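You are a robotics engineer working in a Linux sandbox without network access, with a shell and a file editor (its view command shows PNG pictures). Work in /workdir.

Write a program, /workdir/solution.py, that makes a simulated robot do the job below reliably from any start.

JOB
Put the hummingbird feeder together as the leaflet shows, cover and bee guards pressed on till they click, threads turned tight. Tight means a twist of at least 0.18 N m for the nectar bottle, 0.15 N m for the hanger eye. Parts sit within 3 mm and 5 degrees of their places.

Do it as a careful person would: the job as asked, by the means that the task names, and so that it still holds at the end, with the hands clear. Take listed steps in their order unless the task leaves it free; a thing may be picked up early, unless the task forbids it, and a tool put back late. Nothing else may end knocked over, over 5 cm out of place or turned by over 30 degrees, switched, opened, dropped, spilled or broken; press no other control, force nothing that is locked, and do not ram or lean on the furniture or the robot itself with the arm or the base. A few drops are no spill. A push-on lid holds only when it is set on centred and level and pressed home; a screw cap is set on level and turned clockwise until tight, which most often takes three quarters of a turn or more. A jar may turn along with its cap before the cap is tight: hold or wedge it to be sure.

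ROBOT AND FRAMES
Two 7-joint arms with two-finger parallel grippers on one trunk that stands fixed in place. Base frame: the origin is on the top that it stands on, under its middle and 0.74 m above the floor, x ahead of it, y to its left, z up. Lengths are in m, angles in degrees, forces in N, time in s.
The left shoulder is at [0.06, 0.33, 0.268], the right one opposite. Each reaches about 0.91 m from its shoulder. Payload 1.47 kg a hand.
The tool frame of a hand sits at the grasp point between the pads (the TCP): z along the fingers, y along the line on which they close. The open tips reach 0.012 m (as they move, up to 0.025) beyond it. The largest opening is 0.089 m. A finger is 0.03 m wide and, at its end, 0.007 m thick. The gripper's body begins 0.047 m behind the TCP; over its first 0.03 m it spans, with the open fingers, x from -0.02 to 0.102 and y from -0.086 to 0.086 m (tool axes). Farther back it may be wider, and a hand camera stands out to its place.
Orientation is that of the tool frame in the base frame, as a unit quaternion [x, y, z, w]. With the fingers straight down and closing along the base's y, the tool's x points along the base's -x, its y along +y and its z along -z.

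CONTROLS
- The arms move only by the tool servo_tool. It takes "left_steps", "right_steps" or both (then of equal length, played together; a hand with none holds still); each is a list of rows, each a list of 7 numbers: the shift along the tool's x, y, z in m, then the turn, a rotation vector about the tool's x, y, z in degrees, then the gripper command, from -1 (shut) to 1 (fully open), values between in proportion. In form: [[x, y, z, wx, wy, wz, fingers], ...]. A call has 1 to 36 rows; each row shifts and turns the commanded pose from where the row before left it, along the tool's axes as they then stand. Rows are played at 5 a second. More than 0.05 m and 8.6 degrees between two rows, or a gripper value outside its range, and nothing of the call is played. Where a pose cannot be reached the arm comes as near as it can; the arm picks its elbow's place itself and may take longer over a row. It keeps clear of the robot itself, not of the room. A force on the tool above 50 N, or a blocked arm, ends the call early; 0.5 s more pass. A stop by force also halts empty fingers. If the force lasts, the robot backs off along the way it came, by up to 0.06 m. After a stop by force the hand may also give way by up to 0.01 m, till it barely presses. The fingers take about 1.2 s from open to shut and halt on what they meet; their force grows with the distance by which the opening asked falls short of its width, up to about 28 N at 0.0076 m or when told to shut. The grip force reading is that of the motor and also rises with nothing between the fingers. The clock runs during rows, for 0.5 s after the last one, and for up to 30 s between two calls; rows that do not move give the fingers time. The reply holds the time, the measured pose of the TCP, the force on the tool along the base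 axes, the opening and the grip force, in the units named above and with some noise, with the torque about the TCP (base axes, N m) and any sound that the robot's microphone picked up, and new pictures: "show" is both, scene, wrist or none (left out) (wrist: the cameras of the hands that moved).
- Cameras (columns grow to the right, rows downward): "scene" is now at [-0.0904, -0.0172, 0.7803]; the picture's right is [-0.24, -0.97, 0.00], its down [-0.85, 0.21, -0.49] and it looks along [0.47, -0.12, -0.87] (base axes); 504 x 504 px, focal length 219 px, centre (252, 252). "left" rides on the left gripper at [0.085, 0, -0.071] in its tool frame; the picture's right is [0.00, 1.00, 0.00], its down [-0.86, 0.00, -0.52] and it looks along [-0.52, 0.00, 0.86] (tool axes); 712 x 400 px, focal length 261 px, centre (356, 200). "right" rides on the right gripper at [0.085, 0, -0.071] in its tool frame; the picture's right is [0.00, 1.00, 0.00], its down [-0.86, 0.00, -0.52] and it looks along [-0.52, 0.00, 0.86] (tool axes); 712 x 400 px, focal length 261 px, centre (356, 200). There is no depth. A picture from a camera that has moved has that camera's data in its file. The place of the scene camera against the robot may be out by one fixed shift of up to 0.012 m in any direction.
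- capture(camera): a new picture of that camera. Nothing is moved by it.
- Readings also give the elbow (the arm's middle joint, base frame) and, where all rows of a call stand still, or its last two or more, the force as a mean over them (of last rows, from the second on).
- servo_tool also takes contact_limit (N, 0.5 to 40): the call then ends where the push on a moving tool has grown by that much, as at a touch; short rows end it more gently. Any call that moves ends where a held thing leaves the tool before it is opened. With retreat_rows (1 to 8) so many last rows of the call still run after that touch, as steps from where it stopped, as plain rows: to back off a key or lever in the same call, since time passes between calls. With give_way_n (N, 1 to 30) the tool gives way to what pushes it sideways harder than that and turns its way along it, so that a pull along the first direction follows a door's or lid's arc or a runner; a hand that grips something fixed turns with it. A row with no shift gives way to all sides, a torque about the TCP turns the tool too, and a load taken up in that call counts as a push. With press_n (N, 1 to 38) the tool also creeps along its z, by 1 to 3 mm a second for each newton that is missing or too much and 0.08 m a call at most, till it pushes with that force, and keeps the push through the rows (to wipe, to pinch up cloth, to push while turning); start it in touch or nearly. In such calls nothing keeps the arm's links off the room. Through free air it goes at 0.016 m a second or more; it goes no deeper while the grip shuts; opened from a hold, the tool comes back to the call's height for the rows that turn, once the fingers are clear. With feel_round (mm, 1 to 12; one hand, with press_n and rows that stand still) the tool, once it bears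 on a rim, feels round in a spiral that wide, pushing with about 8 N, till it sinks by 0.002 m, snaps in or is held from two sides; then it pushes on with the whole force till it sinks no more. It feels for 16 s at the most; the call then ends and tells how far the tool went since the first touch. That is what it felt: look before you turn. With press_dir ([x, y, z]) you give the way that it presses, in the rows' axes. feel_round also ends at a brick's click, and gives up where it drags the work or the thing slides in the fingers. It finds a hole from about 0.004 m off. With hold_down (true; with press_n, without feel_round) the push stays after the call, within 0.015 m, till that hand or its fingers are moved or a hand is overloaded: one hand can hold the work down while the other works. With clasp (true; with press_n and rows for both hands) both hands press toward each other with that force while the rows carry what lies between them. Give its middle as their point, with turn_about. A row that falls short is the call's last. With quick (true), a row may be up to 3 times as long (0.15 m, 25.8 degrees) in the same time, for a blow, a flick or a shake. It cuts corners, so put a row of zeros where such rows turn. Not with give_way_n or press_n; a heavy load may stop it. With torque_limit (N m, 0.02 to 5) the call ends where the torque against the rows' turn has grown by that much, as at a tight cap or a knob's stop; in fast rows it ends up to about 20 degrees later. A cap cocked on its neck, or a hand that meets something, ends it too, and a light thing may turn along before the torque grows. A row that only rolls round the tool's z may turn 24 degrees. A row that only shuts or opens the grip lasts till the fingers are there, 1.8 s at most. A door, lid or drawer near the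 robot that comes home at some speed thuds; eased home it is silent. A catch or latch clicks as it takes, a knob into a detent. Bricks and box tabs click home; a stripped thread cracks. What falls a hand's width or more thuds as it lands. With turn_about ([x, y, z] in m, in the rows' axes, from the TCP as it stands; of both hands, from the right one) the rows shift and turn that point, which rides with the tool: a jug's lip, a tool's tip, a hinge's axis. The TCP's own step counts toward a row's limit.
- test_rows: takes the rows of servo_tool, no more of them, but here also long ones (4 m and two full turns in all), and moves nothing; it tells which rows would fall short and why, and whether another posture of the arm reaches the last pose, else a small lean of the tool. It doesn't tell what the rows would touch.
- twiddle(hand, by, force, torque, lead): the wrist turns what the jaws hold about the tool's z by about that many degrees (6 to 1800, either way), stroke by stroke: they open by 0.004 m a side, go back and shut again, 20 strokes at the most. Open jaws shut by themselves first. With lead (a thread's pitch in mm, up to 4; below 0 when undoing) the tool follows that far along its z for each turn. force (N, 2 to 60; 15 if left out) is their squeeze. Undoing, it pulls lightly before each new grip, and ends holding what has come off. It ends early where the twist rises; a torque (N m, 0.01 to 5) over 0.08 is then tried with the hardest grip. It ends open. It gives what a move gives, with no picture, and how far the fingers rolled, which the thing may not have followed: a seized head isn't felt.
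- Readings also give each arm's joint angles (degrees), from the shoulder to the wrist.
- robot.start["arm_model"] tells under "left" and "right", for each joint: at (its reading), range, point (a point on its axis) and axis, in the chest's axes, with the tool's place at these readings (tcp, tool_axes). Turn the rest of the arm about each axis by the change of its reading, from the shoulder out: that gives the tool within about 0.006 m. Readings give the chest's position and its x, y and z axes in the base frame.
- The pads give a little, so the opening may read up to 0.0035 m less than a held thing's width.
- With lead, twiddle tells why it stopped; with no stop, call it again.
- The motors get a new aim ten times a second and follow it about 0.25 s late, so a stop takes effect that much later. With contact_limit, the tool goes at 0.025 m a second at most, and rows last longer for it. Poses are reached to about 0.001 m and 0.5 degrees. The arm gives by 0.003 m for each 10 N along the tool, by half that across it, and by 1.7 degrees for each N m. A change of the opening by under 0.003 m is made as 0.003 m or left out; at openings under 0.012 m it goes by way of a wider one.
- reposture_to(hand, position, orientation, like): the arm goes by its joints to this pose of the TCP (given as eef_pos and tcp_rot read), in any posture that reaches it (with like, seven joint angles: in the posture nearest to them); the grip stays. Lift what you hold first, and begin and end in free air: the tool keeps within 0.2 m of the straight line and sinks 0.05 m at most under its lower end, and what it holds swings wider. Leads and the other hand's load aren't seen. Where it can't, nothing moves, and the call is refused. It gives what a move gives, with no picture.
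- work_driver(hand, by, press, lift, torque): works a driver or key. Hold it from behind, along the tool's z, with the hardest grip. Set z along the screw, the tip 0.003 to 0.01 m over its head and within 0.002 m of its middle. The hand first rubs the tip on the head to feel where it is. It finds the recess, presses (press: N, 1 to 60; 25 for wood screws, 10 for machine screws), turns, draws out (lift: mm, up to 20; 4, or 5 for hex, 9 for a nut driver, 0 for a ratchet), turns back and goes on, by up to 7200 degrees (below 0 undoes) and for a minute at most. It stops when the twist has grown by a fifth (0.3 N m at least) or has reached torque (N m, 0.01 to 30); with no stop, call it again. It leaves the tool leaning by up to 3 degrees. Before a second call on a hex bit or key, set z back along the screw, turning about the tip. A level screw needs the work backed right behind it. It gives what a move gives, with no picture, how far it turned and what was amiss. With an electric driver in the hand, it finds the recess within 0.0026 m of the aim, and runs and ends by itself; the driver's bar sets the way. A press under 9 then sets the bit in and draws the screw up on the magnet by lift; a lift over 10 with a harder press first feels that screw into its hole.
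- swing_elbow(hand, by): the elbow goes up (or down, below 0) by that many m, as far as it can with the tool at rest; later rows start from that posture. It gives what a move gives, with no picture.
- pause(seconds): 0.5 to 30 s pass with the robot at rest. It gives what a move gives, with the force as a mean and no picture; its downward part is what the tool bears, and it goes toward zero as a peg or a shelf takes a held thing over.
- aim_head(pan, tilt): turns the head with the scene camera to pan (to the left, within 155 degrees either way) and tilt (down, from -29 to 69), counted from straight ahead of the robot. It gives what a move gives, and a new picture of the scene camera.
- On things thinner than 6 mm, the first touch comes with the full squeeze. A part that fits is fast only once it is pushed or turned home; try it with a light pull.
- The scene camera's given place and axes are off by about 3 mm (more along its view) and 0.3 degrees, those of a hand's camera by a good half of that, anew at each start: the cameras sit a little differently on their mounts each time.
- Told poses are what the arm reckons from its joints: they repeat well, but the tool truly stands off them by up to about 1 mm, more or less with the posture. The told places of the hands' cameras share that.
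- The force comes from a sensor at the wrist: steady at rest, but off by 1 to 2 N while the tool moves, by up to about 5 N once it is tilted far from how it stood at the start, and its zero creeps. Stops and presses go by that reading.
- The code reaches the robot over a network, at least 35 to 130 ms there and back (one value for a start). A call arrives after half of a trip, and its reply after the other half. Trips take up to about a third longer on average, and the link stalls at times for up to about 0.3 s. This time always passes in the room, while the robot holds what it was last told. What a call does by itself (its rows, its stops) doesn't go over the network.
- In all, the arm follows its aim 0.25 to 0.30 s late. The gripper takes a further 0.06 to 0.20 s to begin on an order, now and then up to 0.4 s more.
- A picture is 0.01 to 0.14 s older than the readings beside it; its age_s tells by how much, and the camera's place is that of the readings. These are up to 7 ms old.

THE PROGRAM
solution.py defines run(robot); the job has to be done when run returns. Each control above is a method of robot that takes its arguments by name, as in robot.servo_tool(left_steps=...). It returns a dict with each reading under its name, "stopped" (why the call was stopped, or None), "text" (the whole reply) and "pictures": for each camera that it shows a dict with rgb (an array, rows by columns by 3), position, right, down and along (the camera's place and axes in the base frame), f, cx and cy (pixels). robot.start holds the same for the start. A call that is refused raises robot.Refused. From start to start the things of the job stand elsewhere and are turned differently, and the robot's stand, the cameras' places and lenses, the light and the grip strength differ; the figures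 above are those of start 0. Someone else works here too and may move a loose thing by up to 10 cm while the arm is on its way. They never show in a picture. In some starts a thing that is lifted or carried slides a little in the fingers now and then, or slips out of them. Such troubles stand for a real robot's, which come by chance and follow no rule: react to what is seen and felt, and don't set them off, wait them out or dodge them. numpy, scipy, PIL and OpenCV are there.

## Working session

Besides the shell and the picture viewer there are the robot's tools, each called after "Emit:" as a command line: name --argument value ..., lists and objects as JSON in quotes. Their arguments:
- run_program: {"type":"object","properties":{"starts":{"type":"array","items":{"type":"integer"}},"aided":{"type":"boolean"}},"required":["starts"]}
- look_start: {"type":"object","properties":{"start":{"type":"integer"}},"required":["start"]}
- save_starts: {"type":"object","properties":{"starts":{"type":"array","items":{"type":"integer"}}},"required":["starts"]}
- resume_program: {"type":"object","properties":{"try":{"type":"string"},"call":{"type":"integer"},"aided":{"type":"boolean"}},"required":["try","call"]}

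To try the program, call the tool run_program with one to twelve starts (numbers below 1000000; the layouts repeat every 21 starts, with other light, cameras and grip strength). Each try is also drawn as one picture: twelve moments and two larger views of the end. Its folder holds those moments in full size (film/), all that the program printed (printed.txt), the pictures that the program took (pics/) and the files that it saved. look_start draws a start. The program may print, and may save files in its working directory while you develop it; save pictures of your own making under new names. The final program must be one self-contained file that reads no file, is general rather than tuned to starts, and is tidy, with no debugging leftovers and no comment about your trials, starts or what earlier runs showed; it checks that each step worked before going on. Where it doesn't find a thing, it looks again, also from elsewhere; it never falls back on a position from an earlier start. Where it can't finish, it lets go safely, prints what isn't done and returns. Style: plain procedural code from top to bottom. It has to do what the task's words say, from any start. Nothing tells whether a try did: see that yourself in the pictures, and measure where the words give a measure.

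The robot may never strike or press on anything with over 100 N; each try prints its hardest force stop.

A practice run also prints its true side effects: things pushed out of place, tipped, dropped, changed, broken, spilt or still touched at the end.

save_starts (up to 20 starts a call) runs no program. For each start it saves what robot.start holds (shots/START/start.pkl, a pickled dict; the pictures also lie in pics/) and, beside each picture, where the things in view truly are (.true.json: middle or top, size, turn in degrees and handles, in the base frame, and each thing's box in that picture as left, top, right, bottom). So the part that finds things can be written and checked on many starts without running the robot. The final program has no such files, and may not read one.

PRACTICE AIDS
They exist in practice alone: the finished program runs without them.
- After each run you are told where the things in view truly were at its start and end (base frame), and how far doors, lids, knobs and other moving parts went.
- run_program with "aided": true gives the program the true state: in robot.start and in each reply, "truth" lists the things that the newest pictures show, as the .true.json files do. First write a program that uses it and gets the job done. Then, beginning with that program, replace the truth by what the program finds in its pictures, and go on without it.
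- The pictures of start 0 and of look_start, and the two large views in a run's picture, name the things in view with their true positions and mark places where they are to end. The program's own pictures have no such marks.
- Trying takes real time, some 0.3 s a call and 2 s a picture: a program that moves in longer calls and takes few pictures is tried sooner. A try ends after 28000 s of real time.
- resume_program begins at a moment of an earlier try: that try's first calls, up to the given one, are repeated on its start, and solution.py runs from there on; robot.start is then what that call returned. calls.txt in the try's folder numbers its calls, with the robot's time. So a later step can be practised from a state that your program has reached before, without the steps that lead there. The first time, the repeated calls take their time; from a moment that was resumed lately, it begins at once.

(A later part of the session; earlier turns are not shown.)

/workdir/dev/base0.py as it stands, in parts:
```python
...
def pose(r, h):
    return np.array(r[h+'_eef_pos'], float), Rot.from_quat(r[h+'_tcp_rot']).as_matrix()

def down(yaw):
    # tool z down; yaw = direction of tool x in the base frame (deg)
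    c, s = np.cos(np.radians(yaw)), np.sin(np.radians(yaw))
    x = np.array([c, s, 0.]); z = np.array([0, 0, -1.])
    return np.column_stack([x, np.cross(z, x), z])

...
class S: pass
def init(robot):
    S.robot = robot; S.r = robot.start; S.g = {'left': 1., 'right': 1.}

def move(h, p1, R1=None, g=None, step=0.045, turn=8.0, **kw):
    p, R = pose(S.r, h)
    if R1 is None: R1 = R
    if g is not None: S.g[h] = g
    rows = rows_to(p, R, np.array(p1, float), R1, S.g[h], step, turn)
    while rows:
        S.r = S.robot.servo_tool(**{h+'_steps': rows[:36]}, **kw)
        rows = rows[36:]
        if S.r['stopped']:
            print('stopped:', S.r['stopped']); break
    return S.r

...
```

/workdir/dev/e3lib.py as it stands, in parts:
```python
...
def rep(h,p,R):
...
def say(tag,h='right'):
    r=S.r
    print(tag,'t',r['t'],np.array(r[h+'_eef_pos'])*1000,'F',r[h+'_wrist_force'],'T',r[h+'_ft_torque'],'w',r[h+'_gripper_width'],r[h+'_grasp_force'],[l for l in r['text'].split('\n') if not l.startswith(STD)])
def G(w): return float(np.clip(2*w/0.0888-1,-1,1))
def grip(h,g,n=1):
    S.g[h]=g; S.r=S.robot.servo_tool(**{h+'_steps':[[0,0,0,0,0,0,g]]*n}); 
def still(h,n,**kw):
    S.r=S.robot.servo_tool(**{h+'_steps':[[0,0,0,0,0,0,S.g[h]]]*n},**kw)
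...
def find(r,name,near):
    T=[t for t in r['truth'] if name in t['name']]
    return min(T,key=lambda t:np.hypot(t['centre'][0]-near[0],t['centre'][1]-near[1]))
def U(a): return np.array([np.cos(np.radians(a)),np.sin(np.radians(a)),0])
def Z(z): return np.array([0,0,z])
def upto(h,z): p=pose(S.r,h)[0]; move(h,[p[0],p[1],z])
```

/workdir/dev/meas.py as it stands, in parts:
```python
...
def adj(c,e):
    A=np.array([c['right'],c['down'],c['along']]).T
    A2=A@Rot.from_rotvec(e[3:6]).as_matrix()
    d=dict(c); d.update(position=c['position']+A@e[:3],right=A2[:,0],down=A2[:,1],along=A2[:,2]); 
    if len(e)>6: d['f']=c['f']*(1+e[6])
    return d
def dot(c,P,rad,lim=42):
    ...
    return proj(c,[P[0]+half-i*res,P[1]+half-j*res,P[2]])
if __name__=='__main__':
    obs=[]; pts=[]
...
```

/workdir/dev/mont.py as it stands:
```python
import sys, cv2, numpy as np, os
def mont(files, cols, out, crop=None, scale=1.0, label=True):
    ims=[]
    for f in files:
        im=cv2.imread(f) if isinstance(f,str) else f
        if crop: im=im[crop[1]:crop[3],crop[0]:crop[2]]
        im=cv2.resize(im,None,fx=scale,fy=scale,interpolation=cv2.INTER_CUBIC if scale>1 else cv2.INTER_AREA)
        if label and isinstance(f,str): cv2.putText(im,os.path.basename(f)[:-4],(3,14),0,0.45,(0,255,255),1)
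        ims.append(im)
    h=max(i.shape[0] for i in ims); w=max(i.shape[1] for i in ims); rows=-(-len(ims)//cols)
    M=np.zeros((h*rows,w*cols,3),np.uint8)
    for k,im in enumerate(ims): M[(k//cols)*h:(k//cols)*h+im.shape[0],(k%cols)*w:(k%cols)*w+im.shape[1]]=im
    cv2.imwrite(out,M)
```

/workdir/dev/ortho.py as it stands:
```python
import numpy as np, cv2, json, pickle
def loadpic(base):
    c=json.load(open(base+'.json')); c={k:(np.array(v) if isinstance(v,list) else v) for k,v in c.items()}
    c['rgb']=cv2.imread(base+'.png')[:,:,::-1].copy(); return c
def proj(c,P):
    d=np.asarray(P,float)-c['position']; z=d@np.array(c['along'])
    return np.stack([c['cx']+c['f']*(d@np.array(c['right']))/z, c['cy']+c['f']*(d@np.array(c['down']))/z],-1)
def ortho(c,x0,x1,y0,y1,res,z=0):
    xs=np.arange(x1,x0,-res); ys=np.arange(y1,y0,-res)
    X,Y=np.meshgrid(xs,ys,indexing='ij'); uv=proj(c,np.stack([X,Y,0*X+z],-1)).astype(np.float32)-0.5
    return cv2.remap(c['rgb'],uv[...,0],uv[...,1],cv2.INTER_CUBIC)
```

```bash
cd /workdir; head -c 2300 runs/006_start14/printed.txt; python3 -c "
import sys,glob; sys.path.insert(0,'dev')
from mont import *
f=sorted(glob.glob('runs/006_start14/pics/*.png'))[3:]
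mont(f,4,'tmp/a.png',scale=0.62)
"
```

```text
    feeder basin [0.403, -0.203, 0.017] -141.0 0 [0.0, 0.034] {}
    perch ring [0.569, -0.3, 0.006] -44.0 0 [0.0, 0.012] {}
open t 17.8 [ 581.3 -213.2   99.7] F [-0.5, 0.0, 0.4] T [0.01, -0.07, 0.01] w 0.0176 0.0 []
stopped: stopped in row 1 (right hand): the force on the tool changed by as much as was asked; the commanded pose now lies on the row's line, as far along as the tool got
table touch t 20.4 [ 581.1 -213.    25.2] F [0.3, -0.2, 0.7] T [0.01, -0.02, 0.0] w 0.0176 0.0 ["stopped in row 1 (right hand): the force on the tool changed by as much as was asked; the commanded pose now lies on the row's line, as far along as the tool got"]
rest t 21.6 [ 580.9 -213.    25.2] F [0.0, 0.0, 0.5] T [-0.01, -0.02, 0.0] w 0.0176 0.0 []
gripped t 23.9 [ 581.8 -213.1   27.2] F [-0.1, 0.1, 0.0] T [0.01, -0.02, 0.0] w 0.0073 27.5 []
    perch ring [0.57, -0.299, 0.006] -44.0 0 [0.0, 0.012] {}
lifted t 25.1 [ 580.7 -214.1   74.6] F [0.1, -0.1, -0.4] T [0.03, 0.0, 0.0] w 0.0081 23.2 []
    perch ring [0.569, -0.298, 0.034] -43.0 12 [0.002, 0.066] {}
    feeder basin [0.402, -0.202, 0.017] -141.0 0 [0.0, 0.034] {}
    perch ring [0.403, -0.201, 0.043] -44.0 5 [0.026, 0.06] {}
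stopped: stopped in row 1 (right hand): the force on the tool changed by as much as was asked; the commanded pose now lies on the row's line, as far along as the tool got
ring down t 29.8 [ 415.6 -115.8   36.8] F [-0.2, 0.2, -0.4] T [-0.01, -0.03, 0.0] w 0.0076 28.2 ["stopped in row 1 (right hand): the force on the tool changed by as much as was asked; the commanded pose now lies on the row's line, as far along as the tool got"]
    feeder basin [0.403, -0.201, 0.017] -141.0 0 [0.0, 0.034] {}
    perch ring [0.404, -0.202, 0.018] -44.0 3 [0.005, 0.031] {}
    feeder basin [0.403, -0.201, 0.017] -141.0 0 [0.0, 0.034] {}
    perch ring [0.404, -0.202, 0.014] -44.0 0 [0.008, 0.02] {}
    feeder cover [0.248, -0.124, 0.018] -139.0 0 [0.0, 0.036] {}
at cover t 36.6 [ 248.3 -123.3   41.2] F [-0.4, 0.2, 0.0] T [-0.02, -0.04, 0.0] w 0.0605 0.1 []
gripped t 38.4 [ 248.3 -123.1   41.5] F [-0.5, 0.4, 0.1] T [0.04, -0.07, 0.02] w 0.0487 27.7 []
    feeder cover [0.248, -0.124, 0.062] -139.0 0 [0.044, 0.08] {}
lifted t 39.4 [ 248.2 -123.6   84.8] F [-0.2, 0.2, -0.6] T [-0.04, -0.01, 0.01] w 0.0487 27.0 []
    feed
```

View /workdir/tmp/a.png

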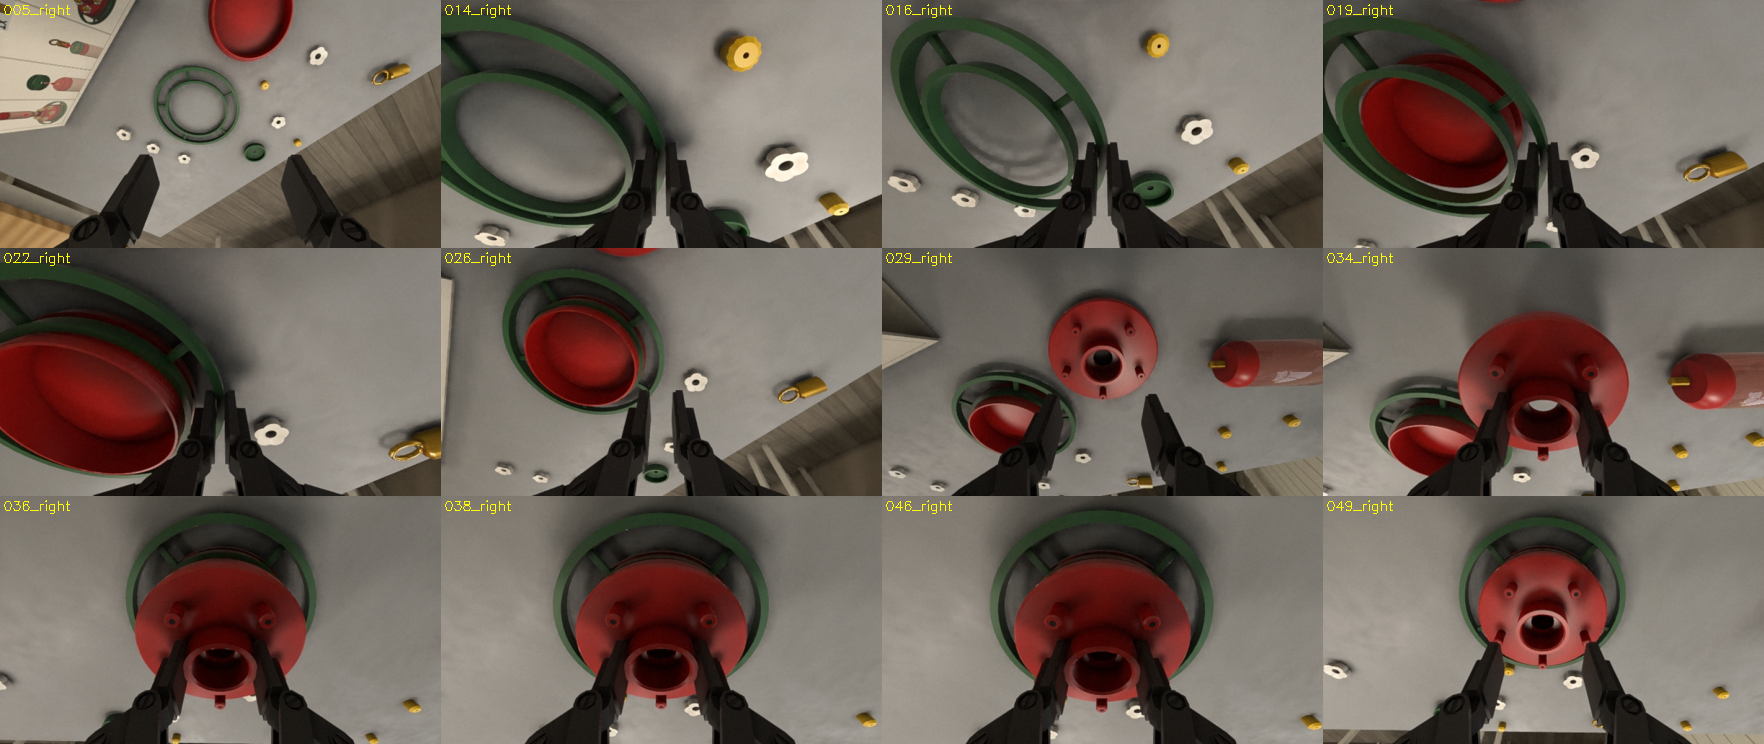

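```bash
cd /workdir
cat > dev/t.py <<'EOF'
import sys; sys.path.insert(0,'dev')
from meas import *
c=loadpic(D+'046_left'); im=c['rgb'][225:400,140:572,::-1]
o=cv2.resize(np.clip((im/255.)**0.6*280,0,255).astype(np.uint8),None,fx=4.5,fy=4.5,interpolation=cv2.INTER_CUBIC)
e=np.load('tmp/e14.npy')
cam=adj(dict(position=np.array([0.085,0,-0.071]),right=np.array([0,1.,0]),down=np.array([-0.8563,0,-0.5165]),along=np.array([-0.5165,0,0.8563]),f=261.2,cx=356,cy=200),e[:6])
for sy in (-1,1):
  for x in (-0.015,0.015):
    for y in (0.0444,0.0514):
      for z in (0.012,0.0,-0.025):
        u=(proj(cam,[x,sy*y,z])-[140,225])*4.5; cv2.circle(o,tuple(np.round(u).astype(int)),3,(0,255,255) if x>0 else (255,255,0),-1)
cv2.imwrite('tmp/a.png',o)
import pickle
from scipy.spatial.transform import Rotation as Rot
for s in range(3):
    st=pickle.load(open(f'shots/{s}/start.pkl','rb')); p=st['pictures']['left']; R=Rot.from_quat(st['left_tcp_rot']).as_matrix()
    print(R.T@(np.array(p['position'])-st['left_eef_pos'])*1000, R.T@p['along']*1000,R.T@p['right']*1000,p['f'],p['position'])
EOF
python3 dev/t.py
```

```text
[ 84.7  -0.9 -71.7] [-516.5    0.6  856.2] [   0.6 1000.    -0.4] 261.2 [0.3  0.05 0.35]
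[ 85.8  -0.8 -71.4] [-517.1    0.5  855.9] [  -0.2 1000.    -0.6] 261.2 [0.36 0.13 0.31]
[ 84.7  -0.7 -71.5] [-516.3    1.4  856.4] [   0.5 1000.    -1.3] 261.2 [0.27 0.29 0.42]
```

View /workdir/tmp/a.png

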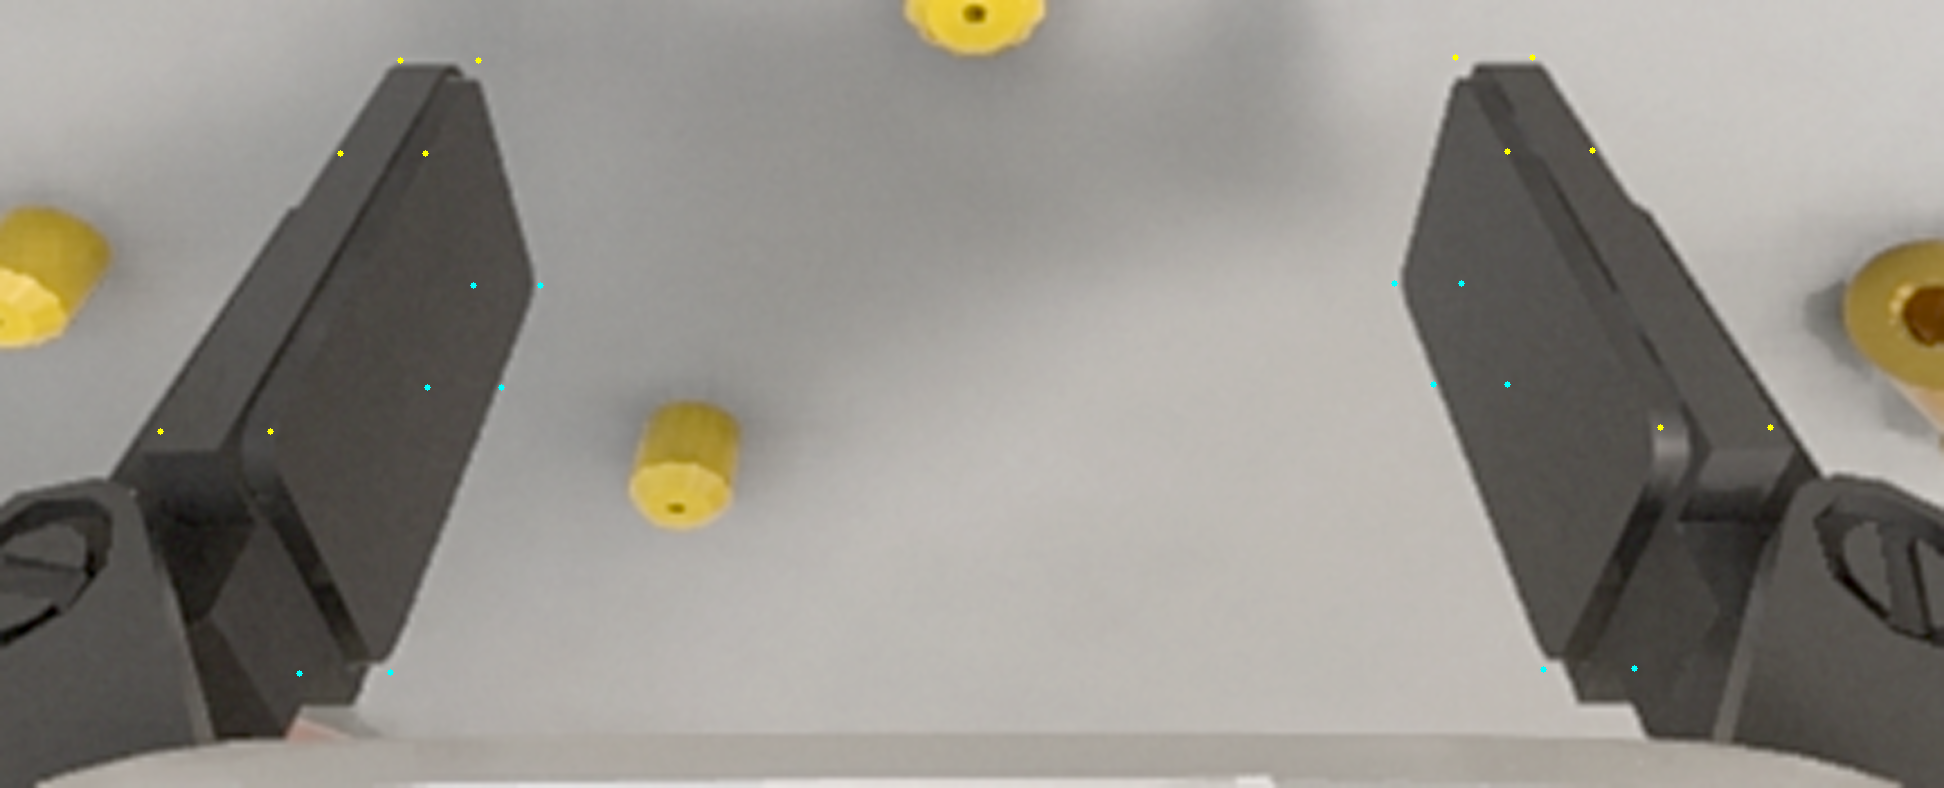

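```bash
cd /workdir; cat > dev/fing.py <<'EOF'
import sys; sys.path.insert(0,'dev')
from meas import *
NOM=dict(position=np.array([0.085,0,-0.071]),right=np.array([0,1.,0]),down=np.array([-0.85627,0,-0.51653]),along=np.array([-0.51653,0,0.85627]),f=261.2,cx=356,cy=200)
# g: pad y, pad tip z, pad back x, finger top x, finger tip z, finger outer y, 
G0=np.array([44.6,12.0,-14.5,15.0,11.7,52.0, 0,0])
def edges(g):
    py,pz,bx,tx,tz,oy,s1,s2=g
    segs=[((11,py,pz),(-11,py,pz),12),((bx,py,8),(bx+s1,py,-21),14),((tx,51,tz),(tx,47.5,tz),5),((tx,oy,9),(tx,oy+s2,-3),8)]
    A,T=[],[]
    for sy in (1,-1):
        for a,b,n in segs:
            a,b=np.array(a)*[1,sy,1]/1000,np.array(b)*[1,sy,1]/1000
            if sy<0: a,b=b,a
            A.append(np.linspace(a,b,n)); T.append(np.tile(b-a,(n,1)))
    return np.vstack(A),np.vstack(T)
def normals(cam,A,T):
    u=proj(cam,A); t=proj(cam,A+T*0.01)-u; t/=np.linalg.norm(t,axis=1)[:,None]
    return u,np.column_stack([-t[:,1],t[:,0]])
def measure(rgb,cam,g,w):
    A,T=edges(g); u,n=normals(cam,A,T)
    k=len(u)//2; flip=np.ones(len(u)); flip[26:39]=-1; flip[k+26:]=-1
    gray=rgb.astype(np.float32).mean(2)
    s=np.arange(-w,w+0.01,0.25); n=n*flip[:,None]
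    tt=np.column_stack([n[:,1],-n[:,0]]); prof=0
    for d in (-1,0,1):
        X=(u[:,None]+d*tt[:,None]+s[None,:,None]*n[:,None]-0.5).astype(np.float32)
        prof=prof+cv2.remap(gray,X[...,0],X[...,1],cv2.INTER_CUBIC)/3
    d=ndi.gaussian_filter1d(prof,2.5,axis=1,order=1); i=np.clip(d.argmax(1),1,len(s)-2); r=np.arange(len(u))
    a,b,c=d[r,i-1],d[r,i],d[r,i+1]; off=s[i]+0.25*np.clip(0.5*(a-c)/(a-2*b+c-1e-9),-1,1)
    return u+off[:,None]*n,n,b>1.0
def res(e,g,m):
    A,T=edges(g); u,n0=normals(adj(NOM,e[:6]),A,T); n0*=np.sign((n0*m[1]).sum(1))[:,None]
    return np.r_[(((m[0]-u)*n0).sum(1)-e[6])*m[2],e[:3]/0.0017*0.15,e[3:6]/0.002*0.15,e[6]/0.3*0.15]
def fit(rgb,g,e=None):
    ws=(10,5,3) if e is None else (3,)
    e=np.zeros(7) if e is None else e
    for w in ws:
        m=measure(rgb,adj(NOM,e[:6]),g,w)
        e=least_squares(res,e,args=(g,m),loss='cauchy',f_scale=0.3 if w<6 else 1.5,x_scale=[1e-3]*6+[1]).x
    return e,m
if __name__=='__main__':
    ims=[loadpic(f'shots/{s}/pics/000_{h}')['rgb'] for s in range(40) for h in ('left','right')]
    g=G0.copy(); E=[None]*80
    for it in range(4):
        F=[fit(im,g,e) for im,e in zip(ims,E)]; E=[f[0] for f in F]
        # Gauss-Newton on g with the per-picture parameters eliminated
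        H=np.eye(8)*0.05; b=0.05*(G0-g)
        for e,m in F:
            r=res(e,g,m); w=1/np.sqrt(1+(r/0.3)**2); w[-7:]=1
            Je=np.column_stack([(res(e+np.eye(7)[k]*1e-6,g,m)-r)/1e-6 for k in range(7)])*w[:,None]
            Jg=np.column_stack([(res(e,g+np.eye(8)[k]*1e-3,m)-r)/1e-3 for k in range(8)])*w[:,None]
            Pj=Jg-Je@np.linalg.lstsq(Je,Jg,rcond=None)[0]; H+=Pj.T@Pj; b-=Pj.T@(r*w)
        g=g+np.linalg.solve(H,b); EE=np.array(E)
        print(g,'rms',np.median([np.median(np.abs(res(e,g,m)[:-7])) for e,m in F]),'mean',EE.mean(0)*1000,'sd',EE.std(0)*1000)
    np.save('tmp/g.npy',g)
    print(np.array(E)[:6]*1000)
    for n in ['004','022','029','046','051','070']: print(fit(loadpic(D+n+'_left')['rgb'],g)[0]*1000)
    import pickle
    K=[]
    for s in range(40):
        st=pickle.load(open(f'shots/{s}/start.pkl','rb'))
        for h in ('left','right'):
            p=st['pictures'][h]; R=Rot.from_quat(st[h+'_tcp_rot']).as_matrix(); K.append(R.T@(np.array(p['position'])-st[h+'_eef_pos'])*1000)
    K=np.array(K); print(K.mean(0),K.std(0),K[28]); 
    A=np.array([NOM['right'],NOM['down'],NOM['along']]).T
    X=np.array(E)[:,:3]@A.T*1000; print(np.corrcoef(X.T,K.T)[:3,3:], X.std(0))
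EOF
python3 dev/fing.py
```

```text
[ 44.98  11.5  -15.5   15.39  10.37  51.88  -0.08   0.01] rms 0.33406709558454084 mean [ -0.07  -0.87   1.38  -0.48   0.1   -0.63 230.63] sd [  1.03   0.99   1.78   1.07   1.47   2.59 108.8 ]
[ 45.09  11.67 -15.72  15.54  10.07  51.77  -0.08   0.01] rms 0.037150668426615095 mean [ -0.07  -0.13   0.11   0.36   0.16  -0.51 -21.05] sd [  1.03   0.99   1.77   1.1    1.73   1.93 108.57]
[ 45.01  11.48 -15.57  15.65  10.67  51.64  -0.09   0.04] rms 0.053409027825664576 mean [ -0.06  -0.13   0.09   0.23   0.07  -0.51 -31.81] sd [  1.03   1.     1.76   1.12   1.66   1.99 102.51]
[ 45.    11.47 -15.56  15.77  10.87  51.54  -0.09   0.05] rms 0.04971474111470518 mean [ -0.08  -0.09   0.07  -0.12   0.22  -0.58 -40.22] sd [ 1.04  0.99  1.76  1.21  1.84  2.   95.04]
[[   0.89    0.91    1.42   -2.15    0.82   -2.69 -112.46]
 [   0.64    0.57    0.39    2.26   -1.36   -0.82  -32.87]
 [  -1.54    0.61   -1.14   -0.97    1.1     0.4   -24.03]
 [  -1.25   -2.17   -0.47   -2.43    1.03   -3.67  -28.71]
 [  -1.45   -0.71   -2.34   -1.17    0.67    0.22 -207.74]
 [   0.68    0.8     0.44   -0.71    0.83   -0.94 -285.02]]
[  0.27   2.02  -0.53   0.95   1.72   1.37 -99.27]
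[  0.6    1.82  -0.44  -0.82  -0.81   2.04 -91.41]
[   0.44    1.96   -0.54    0.08    0.39    1.99 -116.67]
[  0.41   2.02  -0.56   1.04   0.72   1.82 -89.68]
[  0.31   1.99  -0.52   0.51   1.62   1.54 -77.77]
[  0.35   1.97  -0.52   0.59   1.13   1.91 -81.06]
[ 85.13  -0.01 -70.96] [0.52 0.5  0.66] [ 85.9    0.43 -71.8 ]
[[-0.2  -0.09  0.01]
 [-0.1   0.07  0.14]
 [-0.03  0.06  0.12]] [1.23 1.04 1.6 ]
```

```bash
cd /workdir/dev; cat > e4lib.py <<'EOF'
import pickle
sys.path.insert(0,'/workdir/dev')
import meas, fing
from ortho import proj
GG=np.load('/workdir/tmp/g.npy')
S.E={}; S.n=0
def pic(h,tag=''):
    r=S.robot.capture(camera=h); c=dict(r['pictures'][h]); p,R=pose(S.r,h)
    for k in ('position','right','down','along'): c[k]=np.array(c[k],float)
    S.n+=1; pickle.dump((c,{k:v for k,v in S.r.items() if k!='pictures'},r.get('truth')),open(f'p{S.n:03d}_{tag}.pkl','wb'))
    S.K=(R.T@(c['position']-p)*1000); S.truth=r.get('truth')
    if h in S.E:
        n=meas.adj(fing.NOM,S.E[h][:6]); c['position']=p+R@n['position']
        for k in ('right','down','along'): c[k]=R@n[k]
    return c
def calib(h):
    c=pic(h,'cal'); S.E[h]=fing.fit(c['rgb'],GG)[0]; print('cal',S.E[h]*1000,S.K)
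def back(c,uv,z):
    d=c['along']+c['right']*(uv[0]-c['cx'])/c['f']+c['down']*(uv[1]-c['cy'])/c['f']
    return c['position']+d*(z-c['position'][2])/d[2]
def dotat(c,P,rad): return back(c,meas.dot(c,np.array(P),rad),P[2])
def tr(name,near): return find({'truth':S.truth},name,near)
EOF
cat > e4.py <<'EOF'
def run(robot):
    init(robot); h='right'
    grip(h,1); calib(h)
    B=np.array([0.4047,-0.2017,0]); P=[B+0.046*U(-26+72*k)+Z(0.0555) for k in range(5)]
    for yaw in (226,136,46,316):
        rep(h,B+Z(0.11)-0.02*U(yaw),down(yaw)); c=pic(h,'ports')
        Q=np.array([dotat(c,p,0.0018) for p in P]); print(yaw,S.K,'ctr',Q.mean(0)*1000,np.linalg.norm(Q-Q.mean(0),axis=1)*1000, fing.fit(c['rgb'],GG)[0]*1000)
    P=Q
    # flower
    t=tr('flower',(0.461,-0.075)); F=np.array(t['centre'])*[1,1,0]; yaw=t['yaw']+54+216
    rep(h,F+Z(0.1),down(yaw)); grip(h,G(0.04)); move(h,F+Z(0.0265)); grip(h,-1); say('flower'); pic(h,'fl')
    upto(h,0.09); pic(h,'fl'); print(tr('flower',F))
    a=-26+216; p=P[3]*[1,1,0]
    move(h,p+Z(0.08),down(a)); pic(h,'fl'); print(tr('flower',p))
    move(h,p+Z(0.06),contact_limit=3); say('flower down'); pic(h,'fl'); print(tr('flower',p))
    grip(h,G(0.038)); upto(h,0.1); pic(h,'fl'); print(tr('flower',p))
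    t=tr('guard',(0.514,-0.163)); F=np.array(t['centre'])*[1,1,0]
    move(h,F+Z(0.1),g=G(0.028)); move(h,F+Z(0.028)); grip(h,-1); say('guard'); pic(h,'gu')
    upto(h,0.09); move(h,p+Z(0.087)); pic(h,'gu'); print(tr('guard',p))
    move(h,p+Z(0.068),contact_limit=3); say('guard touch'); pic(h,'gu'); print(tr('guard',p))
    for f in (5,8,11,14,18,22):
        still(h,4,press_n=f); say('press %d'%f)
    pic(h,'gu'); print(tr('guard',p))
    grip(h,G(0.028)); upto(h,0.12); pic(h,'gu'); print(tr('guard',p))
EOF
cat base0.py kin.py e3lib.py e4lib.py e4.py > ../solution.py
```

```text
(no output)
```

Emit:
resume_program --try "006_start14" --call 41 --aided true

```text
start 14: the program ran to its end; ended at 109 s after 43 calls; force stops 0; side effects: none; picture: runs/007_start14/film.png
truly, at the start (base frame, m): feeder basin middle [0.403, -0.203, 0.017], turned -141.0 degrees; perch ring middle [0.569, -0.3, 0.006], turned -44.0 degrees; feeder flower middle [0.63, -0.475, 0.004], turned -162.0 degrees; feeder flower middle [0.598, -0.121, 0.004], turned 19.0 degrees; feeder flower middle [0.461, -0.075, 0.004], turned -94.0 degrees; feeder flower middle [0.671, -0.416, 0.004], turned 112.0 degrees; feeder flower middle [0.707, -0.344, 0.004], turned -99.0 degrees; ant moat middle [0.685, -0.165, 0.007], turned 50.0 degrees; feeder cover middle [0.248, -0.124, 0.018], turned -139.0 degrees; bee guard middle [0.514, -0.163, 0.007], turned -121.0 degrees; bee guard middle [0.381, 0.192, 0.007], turned 22.0 degrees; bee guard middle [0.656, -0.064, 0.007], turned -48.0 degrees; bee guard middle [0.299, 0.121, 0.007], turned -140.0 degrees; nectar bottle middle [0.171, 0.057, 0.026], turned 115.0 degrees; hanger eye middle [0.493, 0.064, 0.011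], turned 23.0 degrees; leaflet middle [0.389, -0.526, 0.133], turned 135.0 degrees
truly, at the end (base frame, m): feeder basin middle [0.397, -0.23, 0.017], turned -135.0 degrees; perch ring middle [0.398, -0.229, 0.014], turned -38.0 degrees; feeder flower middle [0.63, -0.475, 0.004], turned -162.0 degrees; feeder flower middle [0.598, -0.121, 0.004], turned 19.0 degrees; feeder flower middle [0.363, -0.209, 0.042], turned -63.0 degrees; feeder flower middle [0.671, -0.416, 0.004], turned 112.0 degrees; feeder flower middle [0.707, -0.344, 0.004], turned -99.0 degrees; ant moat middle [0.685, -0.165, 0.007], turned 50.0 degrees; feeder cover middle [0.397, -0.23, 0.041], turned -110.0 degrees; bee guard middle [0.363, -0.208, 0.052], turned -123.0 degrees; bee guard middle [0.381, 0.192, 0.007], turned 22.0 degrees; bee guard middle [0.656, -0.064, 0.007], turned -48.0 degrees; bee guard middle [0.299, 0.121, 0.007], turned -140.0 degrees; nectar bottle middle [0.171, 0.057, 0.026], turned 115.0 degrees; hanger eye middle [0.493, 0.064, 0.011], turned 23.0 degrees; leaflet middle [0.389, -0.526, 0.133], turned 135.0 degrees
 [0.029, 0.028, 0.008], 'yaw': -66.0, 'tilt': 1, 'foot_top_z': [0.057, 0.065]}
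stopped: stopped in row 1 (right hand): the force on the tool changed by as much as was asked; the commanded pose now lies on the row's line, as far along as the tool got
flower down t 87.5 [ 359.  -210.1   83.4] F [-0.5, 0.5, 1.0] T [-0.11, 0.03, -0.02] w 0.028 27.6 ["stopped in row 1 (right hand): the force on the tool changed by as much as was asked; the commanded pose now lies on the row's line, as far along as the tool got"]
{'name': 'feeder flower', 'centre': [0.359, -0.21, 0.061], 'size': [0.029, 0.028, 0.008], 'yaw': -66.0, 'tilt': 1, 'foot_top_z': [0.057, 0.065]}
{'name': 'feeder flower', 'centre': [0.359, -0.21, 0.042], 'size': [0.029, 0.028, 0.008], 'yaw': -63.0, 'tilt': 0, 'foot_top_z': [0.038, 0.046]}
guard t 93.6 [ 513.9 -162.    28.4] F [-0.1, 0.3, 0.1] T [-0.05, -0.02, 0.01] w 0.016 28.0 []
{'name': 'bee guard', 'centre': [0.359, -0.209, 0.065], 'size': [0.016, 0.016, 0.014], 'yaw': -121.0, 'tilt': 0, 'foot_top_z': [0.058, 0.071]}
stopped: stopped in row 1 (right hand): the force on the tool changed by as much as was asked; the commanded pose now lies on the row's line, as far along as the tool got
guard touch t 97.3 [ 359.8 -209.3   83.8] F [-0.8, -0.2, 1.1] T [-0.03, -0.03, -0.01] w 0.016 28.1 ["stopped in row 1 (right hand): the force on the tool changed by as much as was asked; the commanded pose now lies on the row's line, as far along as the tool got"]
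{'name': 'bee guard', 'centre': [0.359, -0.209, 0.062], 'size': [0.016, 0.016, 0.014], 'yaw': -121.0, 'tilt': 0, 'foot_top_z': [0.055, 0.069]}
press 5 t 98.8 [ 360.5 -209.    83.7] F [-0.1, 1.0, 4.3] T [-0.03, -0.1, 0.01] w 0.016 27.4 []
press 8 t 100.3 [ 360.5 -209.    83.7] F [-1.4, 0.6, 6.8] T [-0.07, -0.13, 0.01] w 0.016 27.3 []
press 11 t 101.7 [ 360.6 -209.    83.6] F [-3.4, -0.5, 11.4] T [-0.1, -0.12, -0.01] w 0.016 28.0 []
press 14 t 103.2 [ 361.  -208.7   83.5] F [-4.9, -0.8, 14.3] T [-0.16, -0.12, -0.04] w 0.016 28.3 []
press 18 t 104.6 [ 363.2 -207.9   83.2] F [-3.8, -0.7, 18.6] T [-0.24, -0.18, -0.04] w 0.016 27.7 []
press 22 t 106.0 [ 363.2 -207.8   83.1] F [-5.2, -1.0, 21.8] T [-0.31, -0.19, -0.05] w 0.016 27.9 []
{'name': 'bee guard', 'centre': [0.363, -0.208, 0.062], 'size': [0.016, 0.016, 0.014], 'yaw': -121.0, 'tilt': 1, 'foot_top_z': [0.055, 0.069]}
{'name': 'bee guard', 'centre': [0.363, -0.208, 0.052], 'size': [0.016, 0.016, 0.014], 'yaw': -123.0, 'tilt': 0, 'foot_top_z': [0.046, 0.059]}
```

```bash
cd /workdir; head -c 1900 runs/007_start14/printed.txt; python3 -c "
import sys,glob; sys.path.insert(0,'dev')
from mont import *
f=sorted(glob.glob('runs/007_start14/pics/*.png'))[-15:]
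mont(f,5,'tmp/a.png',crop=(170,80,540,400),scale=1)
"
```

```text
cal [   0.58   -1.81    1.07    0.24   -2.14   -1.47 -201.3 ] [ 84.58  -0.07 -70.1 ]
226 [ 84.4    0.08 -70.31] ctr [ 404.4  -202.58   55.5 ] [45.99 45.91 46.03 46.   45.99] [   0.57   -1.83    1.05    0.46   -2.08   -1.56 -159.95]
136 [ 85.02   0.86 -70.32] ctr [ 404.55 -202.26   55.5 ] [45.92 46.02 45.98 46.02 45.98] [   0.79   -1.72    1.06    1.25   -3.68   -1.01 -173.13]
46 [ 85.74   0.05 -70.02] ctr [ 404.85 -202.33   55.5 ] [46.08 46.01 46.06 46.03 45.95] [   0.77   -1.7     1.05    0.97   -3.55   -0.91 -167.01]
316 [ 85.35  -0.35 -70.34] ctr [ 404.68 -202.33   55.5 ] [45.99 46.02 46.03 45.98 46.01] [   0.61   -1.77    1.06    0.83   -2.27   -1.51 -158.72]
flower t 83.9 [461.1 -75.   26.8] F [0.2, 0.3, 0.7] T [-0.05, 0.02, 0.0] w 0.0288 28.5 []
{'name': 'feeder flower', 'centre': [0.461, -0.076, 0.067], 'size': [0.029, 0.028, 0.008], 'yaw': -94.0, 'tilt': 0, 'foot_top_z': [0.063, 0.071]}
{'name': 'feeder flower', 'centre': [0.36, -0.209, 0.061], 'size': [0.029, 0.028, 0.008], 'yaw': -66.0, 'tilt': 1, 'foot_top_z': [0.057, 0.065]}
stopped: stopped in row 1 (right hand): the force on the tool changed by as much as was asked; the commanded pose now lies on the row's line, as far along as the tool got
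flower down t 87.5 [ 359.  -210.1   83.4] F [-0.5, 0.5, 1.0] T [-0.11, 0.03, -0.02] w 0.028 27.6 ["stopped in row 1 (right hand): the force on the tool changed by as much as was asked; the commanded pose now lies on the row's line, as far along as the tool got"]
{'name': 'feeder flower', 'centre': [0.359, -0.21, 0.061], 'size': [0.029, 0.028, 0.008], 'yaw': -66.0, 'tilt': 1, 'foot_top_z': [0.057, 0.065]}
{'name': 'feeder flower', 'centre': [0.359, -0.21, 0.042], 'size': [0.029, 0.028, 0.008], 'yaw': -63.0, 'tilt': 0, 'foot_top_z': [0.038, 0.046]}
guard t 93.6 [ 513.9 -162.    28.4] F [-0.1, 0.3, 0.1] T [-0.05, -0.02, 0.01] w 0.016 28.0 []
{'name': 'bee guard', 'centre
```

View /workdir/tmp/a.png

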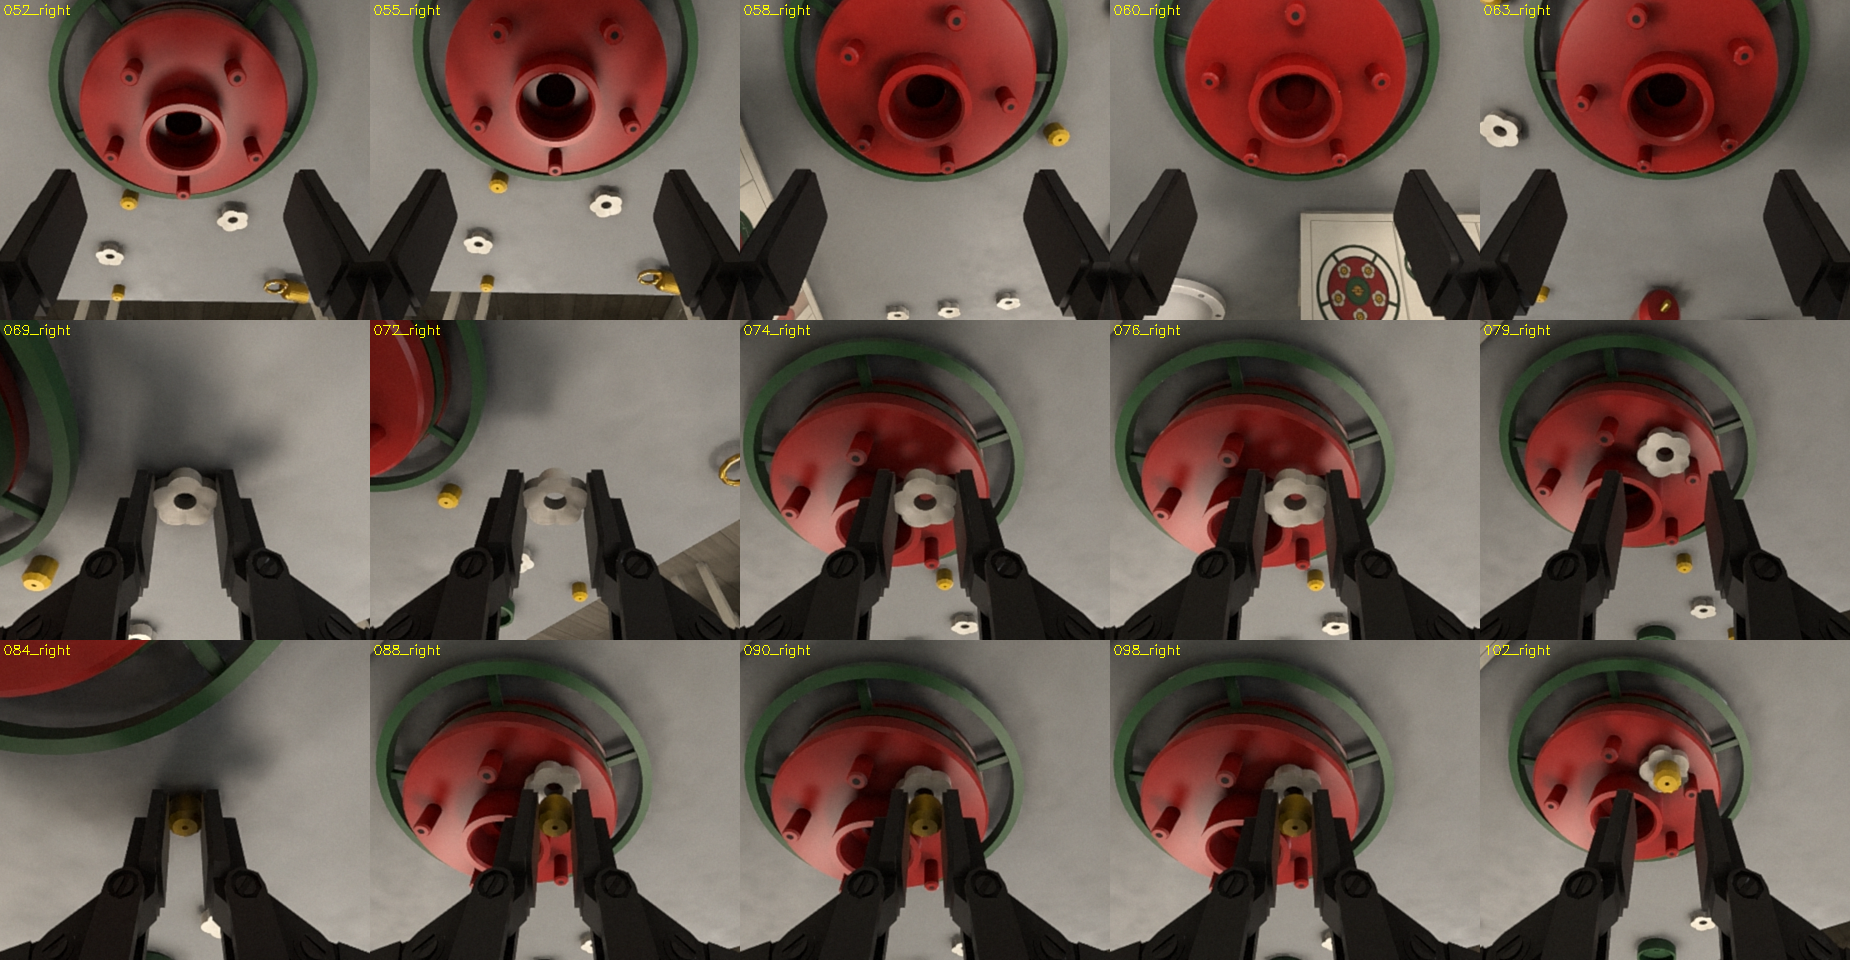

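```bash
cd /workdir
cd dev; cat > e4.py <<'EOF'
def run(robot):
    init(robot); h='right'
    grip(h,1); calib(h)
    B=np.array([0.4047,-0.2024,0]); P=[B+0.046*U(-26+72*k)+Z(0.0555) for k in range(5)]
    c=pic(h,'ports'); P=np.array([dotat(c,p,0.0018) for p in P]); print(P*1000)
    for k,fl,gu,err in [(3,(0.461,-0.075),(0.514,-0.163),0),(4,(0.598,-0.121),(0.656,-0.064),0.0015)]:
        move(h,B+Z(0.2)); pic(h)
        t=tr('flower',fl); F=np.array(t['centre'])*[1,1,0]; a=-26+72*k; yaw=a+(t['yaw']+54-a+36)%72-36
        rep(h,F+Z(0.1),down(yaw)); grip(h,G(0.04)); move(h,F+Z(0.0265)); grip(h,-1); say('flower')
        upto(h,0.1); p=P[k]*[1,1,0]+err*U(a)
        move(h,p+Z(0.1),down(a)); move(h,p+Z(0.086)); pic(h,'fl'); print(tr('flower',p))
        move(h,p+Z(0.06),contact_limit=3); say('flower down'); pic(h,'fl'); print(tr('flower',p))
        grip(h,G(0.038)); upto(h,0.1); pic(h,'fl'); print(tr('flower',p))
        t=tr('guard',gu); F=np.array(t['centre'])*[1,1,0]
        move(h,F+Z(0.1),g=G(0.028)); move(h,F+Z(0.029)); grip(h,-1); say('guard')
        upto(h,0.1); move(h,p+Z(0.1)); move(h,p+Z(0.088)); pic(h,'gu'); print(tr('guard',p))
        move(h,p+Z(0.068),contact_limit=3); say('guard touch'); pic(h,'gu'); print(tr('guard',p))
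        for f in (5,8,11,14,18):
            still(h,4,press_n=f); say('press %d'%f)
        pic(h,'gu'); print(tr('guard',p))
        grip(h,G(0.028)); upto(h,0.12); pic(h,'gu'); print(tr('guard',p),tr('cover',p))
EOF
sed -i "s/def tr(name,near): return find({'truth':S.truth},name,near)/def tr(name,near):\n    t=find({'truth':S.truth},name,near); return {k:v for k,v in t.items() if k not in ('size','box')}/" e4lib.py
sed -i "s/print('stopped:', S.r\['stopped'\]); break/break/" base0.py
sed -i "s/\[l for l in r\['text'\]/[l[:150] if 'as was asked' not in l else 'TOUCH' for l in r['text']/" e3lib.py
cat base0.py kin.py e3lib.py e4lib.py e4.py > ../solution.py
```

```text
(no output)
```

Emit:
resume_program --try "006_start14" --call 41 --aided true

```text
start 14: the program ran to its end; ended at 132 s after 69 calls; force stops 0; side effects: none; picture: runs/008_start14/film.png
truly, at the start (base frame, m): feeder basin middle [0.403, -0.203, 0.017], turned -141.0 degrees; perch ring middle [0.569, -0.3, 0.006], turned -44.0 degrees; feeder flower middle [0.63, -0.475, 0.004], turned -162.0 degrees; feeder flower middle [0.598, -0.121, 0.004], turned 19.0 degrees; feeder flower middle [0.461, -0.075, 0.004], turned -94.0 degrees; feeder flower middle [0.671, -0.416, 0.004], turned 112.0 degrees; feeder flower middle [0.707, -0.344, 0.004], turned -99.0 degrees; ant moat middle [0.685, -0.165, 0.007], turned 50.0 degrees; feeder cover middle [0.248, -0.124, 0.018], turned -139.0 degrees; bee guard middle [0.514, -0.163, 0.007], turned -121.0 degrees; bee guard middle [0.381, 0.192, 0.007], turned 22.0 degrees; bee guard middle [0.656, -0.064, 0.007], turned -48.0 degrees; bee guard middle [0.299, 0.121, 0.007], turned -140.0 degrees; nectar bottle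 middle [0.171, 0.057, 0.026], turned 115.0 degrees; hanger eye middle [0.493, 0.064, 0.011], turned 23.0 degrees; leaflet middle [0.389, -0.526, 0.133], turned 135.0 degrees
truly, at the end (base frame, m): feeder basin middle [0.407, -0.202, 0.017], turned -141.0 degrees; perch ring middle [0.408, -0.202, 0.014], turned -44.0 degrees; feeder flower middle [0.394, -0.258, 0.051], turned -56.0 degrees; feeder flower middle [0.362, -0.209, 0.042], turned -80.0 degrees; feeder flower middle [0.707, -0.344, 0.004], turned -99.0 degrees; ant moat middle [0.685, -0.165, 0.007], turned 50.0 degrees; feeder cover middle [0.407, -0.202, 0.041], turned -116.0 degrees; bee guard middle [0.362, -0.209, 0.053], turned -121.0 degrees; bee guard middle [0.381, 0.192, 0.007], turned 22.0 degrees; bee guard middle [0.419, -0.241, 0.044], turned -18.0 degrees; bee guard middle [0.299, 0.121, 0.007], turned -140.0 degrees; nectar bottle middle [0.171, 0.057, 0.026], turned 115.0 degrees; hanger eye middle [0.493, 0.064, 0.011], turned 23.0 degrees; leaflet middle [0.389, -0.526, 0.133], turned 135.0 degrees
5.5] F [-1.3, -2.1, 7.4] T [-0.08, 0.06, 0.01] w 0.016 28.2 []
press 11 t 83.5 [ 360.  -209.9   75.5] F [-2.0, -0.3, 9.4] T [-0.01, 0.09, -0.01] w 0.016 27.7 []
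press 14 t 84.9 [ 360.4 -209.7   75.4] F [-4.1, -1.0, 14.5] T [-0.04, 0.15, 0.0] w 0.016 27.4 []
press 18 t 86.4 [ 360.6 -209.5   74.7] F [-5.4, -1.6, 17.4] T [-0.01, 0.11, 0.01] w 0.016 28.4 ['heard: snap']
{'name': 'bee guard', 'centre': [0.362, -0.209, 0.053], 'yaw': -121.0, 'tilt': 0, 'foot_top_z': [0.046, 0.059]}
{'name': 'bee guard', 'centre': [0.361, -0.209, 0.053], 'yaw': -121.0, 'tilt': 0, 'foot_top_z': [0.046, 0.059]} {'name': 'feeder cover', 'centre': [0.407, -0.202, 0.041], 'yaw': -116.0, 'tilt': 0, 'foot_top_z': [0.023, 0.059]}
flower t 100.3 [ 597.9 -121.1   26. ] F [-0.3, 0.2, 0.2] T [-0.02, -0.04, 0.0] w 0.0288 27.9 []
{'name': 'feeder flower', 'centre': [0.398, -0.25, 0.065], 'yaw': -8.0, 'tilt': 1, 'foot_top_z': [0.061, 0.069]}
flower down t 106.5 [ 398.2 -250.    80.5] F [-0.3, 0.0, 0.5] T [-0.01, -0.01, 0.0] w 0.0288 27.9 ['TOUCH']
{'name': 'feeder flower', 'centre': [0.398, -0.25, 0.059], 'yaw': -8.0, 'tilt': 2, 'foot_top_z': [0.054, 0.063]}
{'name': 'feeder flower', 'centre': [0.392, -0.255, 0.051], 'yaw': -52.0, 'tilt': 90, 'foot_top_z': [0.032, 0.071]}
guard t 116.0 [655.7 -63.9  28.4] F [0.2, 0.0, -0.1] T [-0.01, 0.03, 0.0] w 0.016 28.1 []
{'name': 'bee guard', 'centre': [0.4, -0.249, 0.071], 'yaw': -48.0, 'tilt': 1, 'foot_top_z': [0.065, 0.078]}
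guard touch t 121.2 [ 399.4 -248.7   92.2] F [0.0, 0.3, 1.1] T [-0.03, 0.03, -0.01] w 0.016 27.6 ['TOUCH']
{'name': 'bee guard', 'centre': [0.399, -0.249, 0.071], 'yaw': -49.0, 'tilt': 6, 'foot_top_z': [0.064, 0.079]}
press 5 t 122.8 [ 399.6 -249.1   92.1] F [-0.1, 1.0, 5.3] T [-0.03, 0.06, -0.01] w 0.016 28.3 []
press 8 t 124.2 [ 400.7 -248.5   92.1] F [-0.4, 0.7, 7.9] T [-0.03, 0.05, -0.01] w 0.016 27.5 []
press 11 t 125.6 [ 401.4 -248.5   92. ] F [-0.6, 1.1, 11.0] T [-0.04, 0.08, -0.01] w 0.016 28.3 []
press 14 t 127.0 [ 402.6 -247.9   91.6] F [-0.4, 1.0, 14.6] T [-0.04, 0.1, -0.01] w 0.016 27.8 []
press 18 t 128.5 [ 403.4 -247.    90.8] F [-0.1, 1.6, 16.4] T [-0.01, 0.14, -0.01] w 0.016 27.5 []
{'name': 'bee guard', 'centre': [0.403, -0.247, 0.07], 'yaw': -51.0, 'tilt': 12, 'foot_top_z': [0.061, 0.079]}
{'name': 'bee guard', 'centre': [0.419, -0.241, 0.044], 'yaw': -18.0, 'tilt': 180, 'foot_top_z': [0.038, 0.051]} {'name': 'feeder cover', 'centre': [0.407, -0.202, 0.041], 'yaw': -116.0, 'tilt': 0, 'foot_top_z': [0.023, 0.059]}
```

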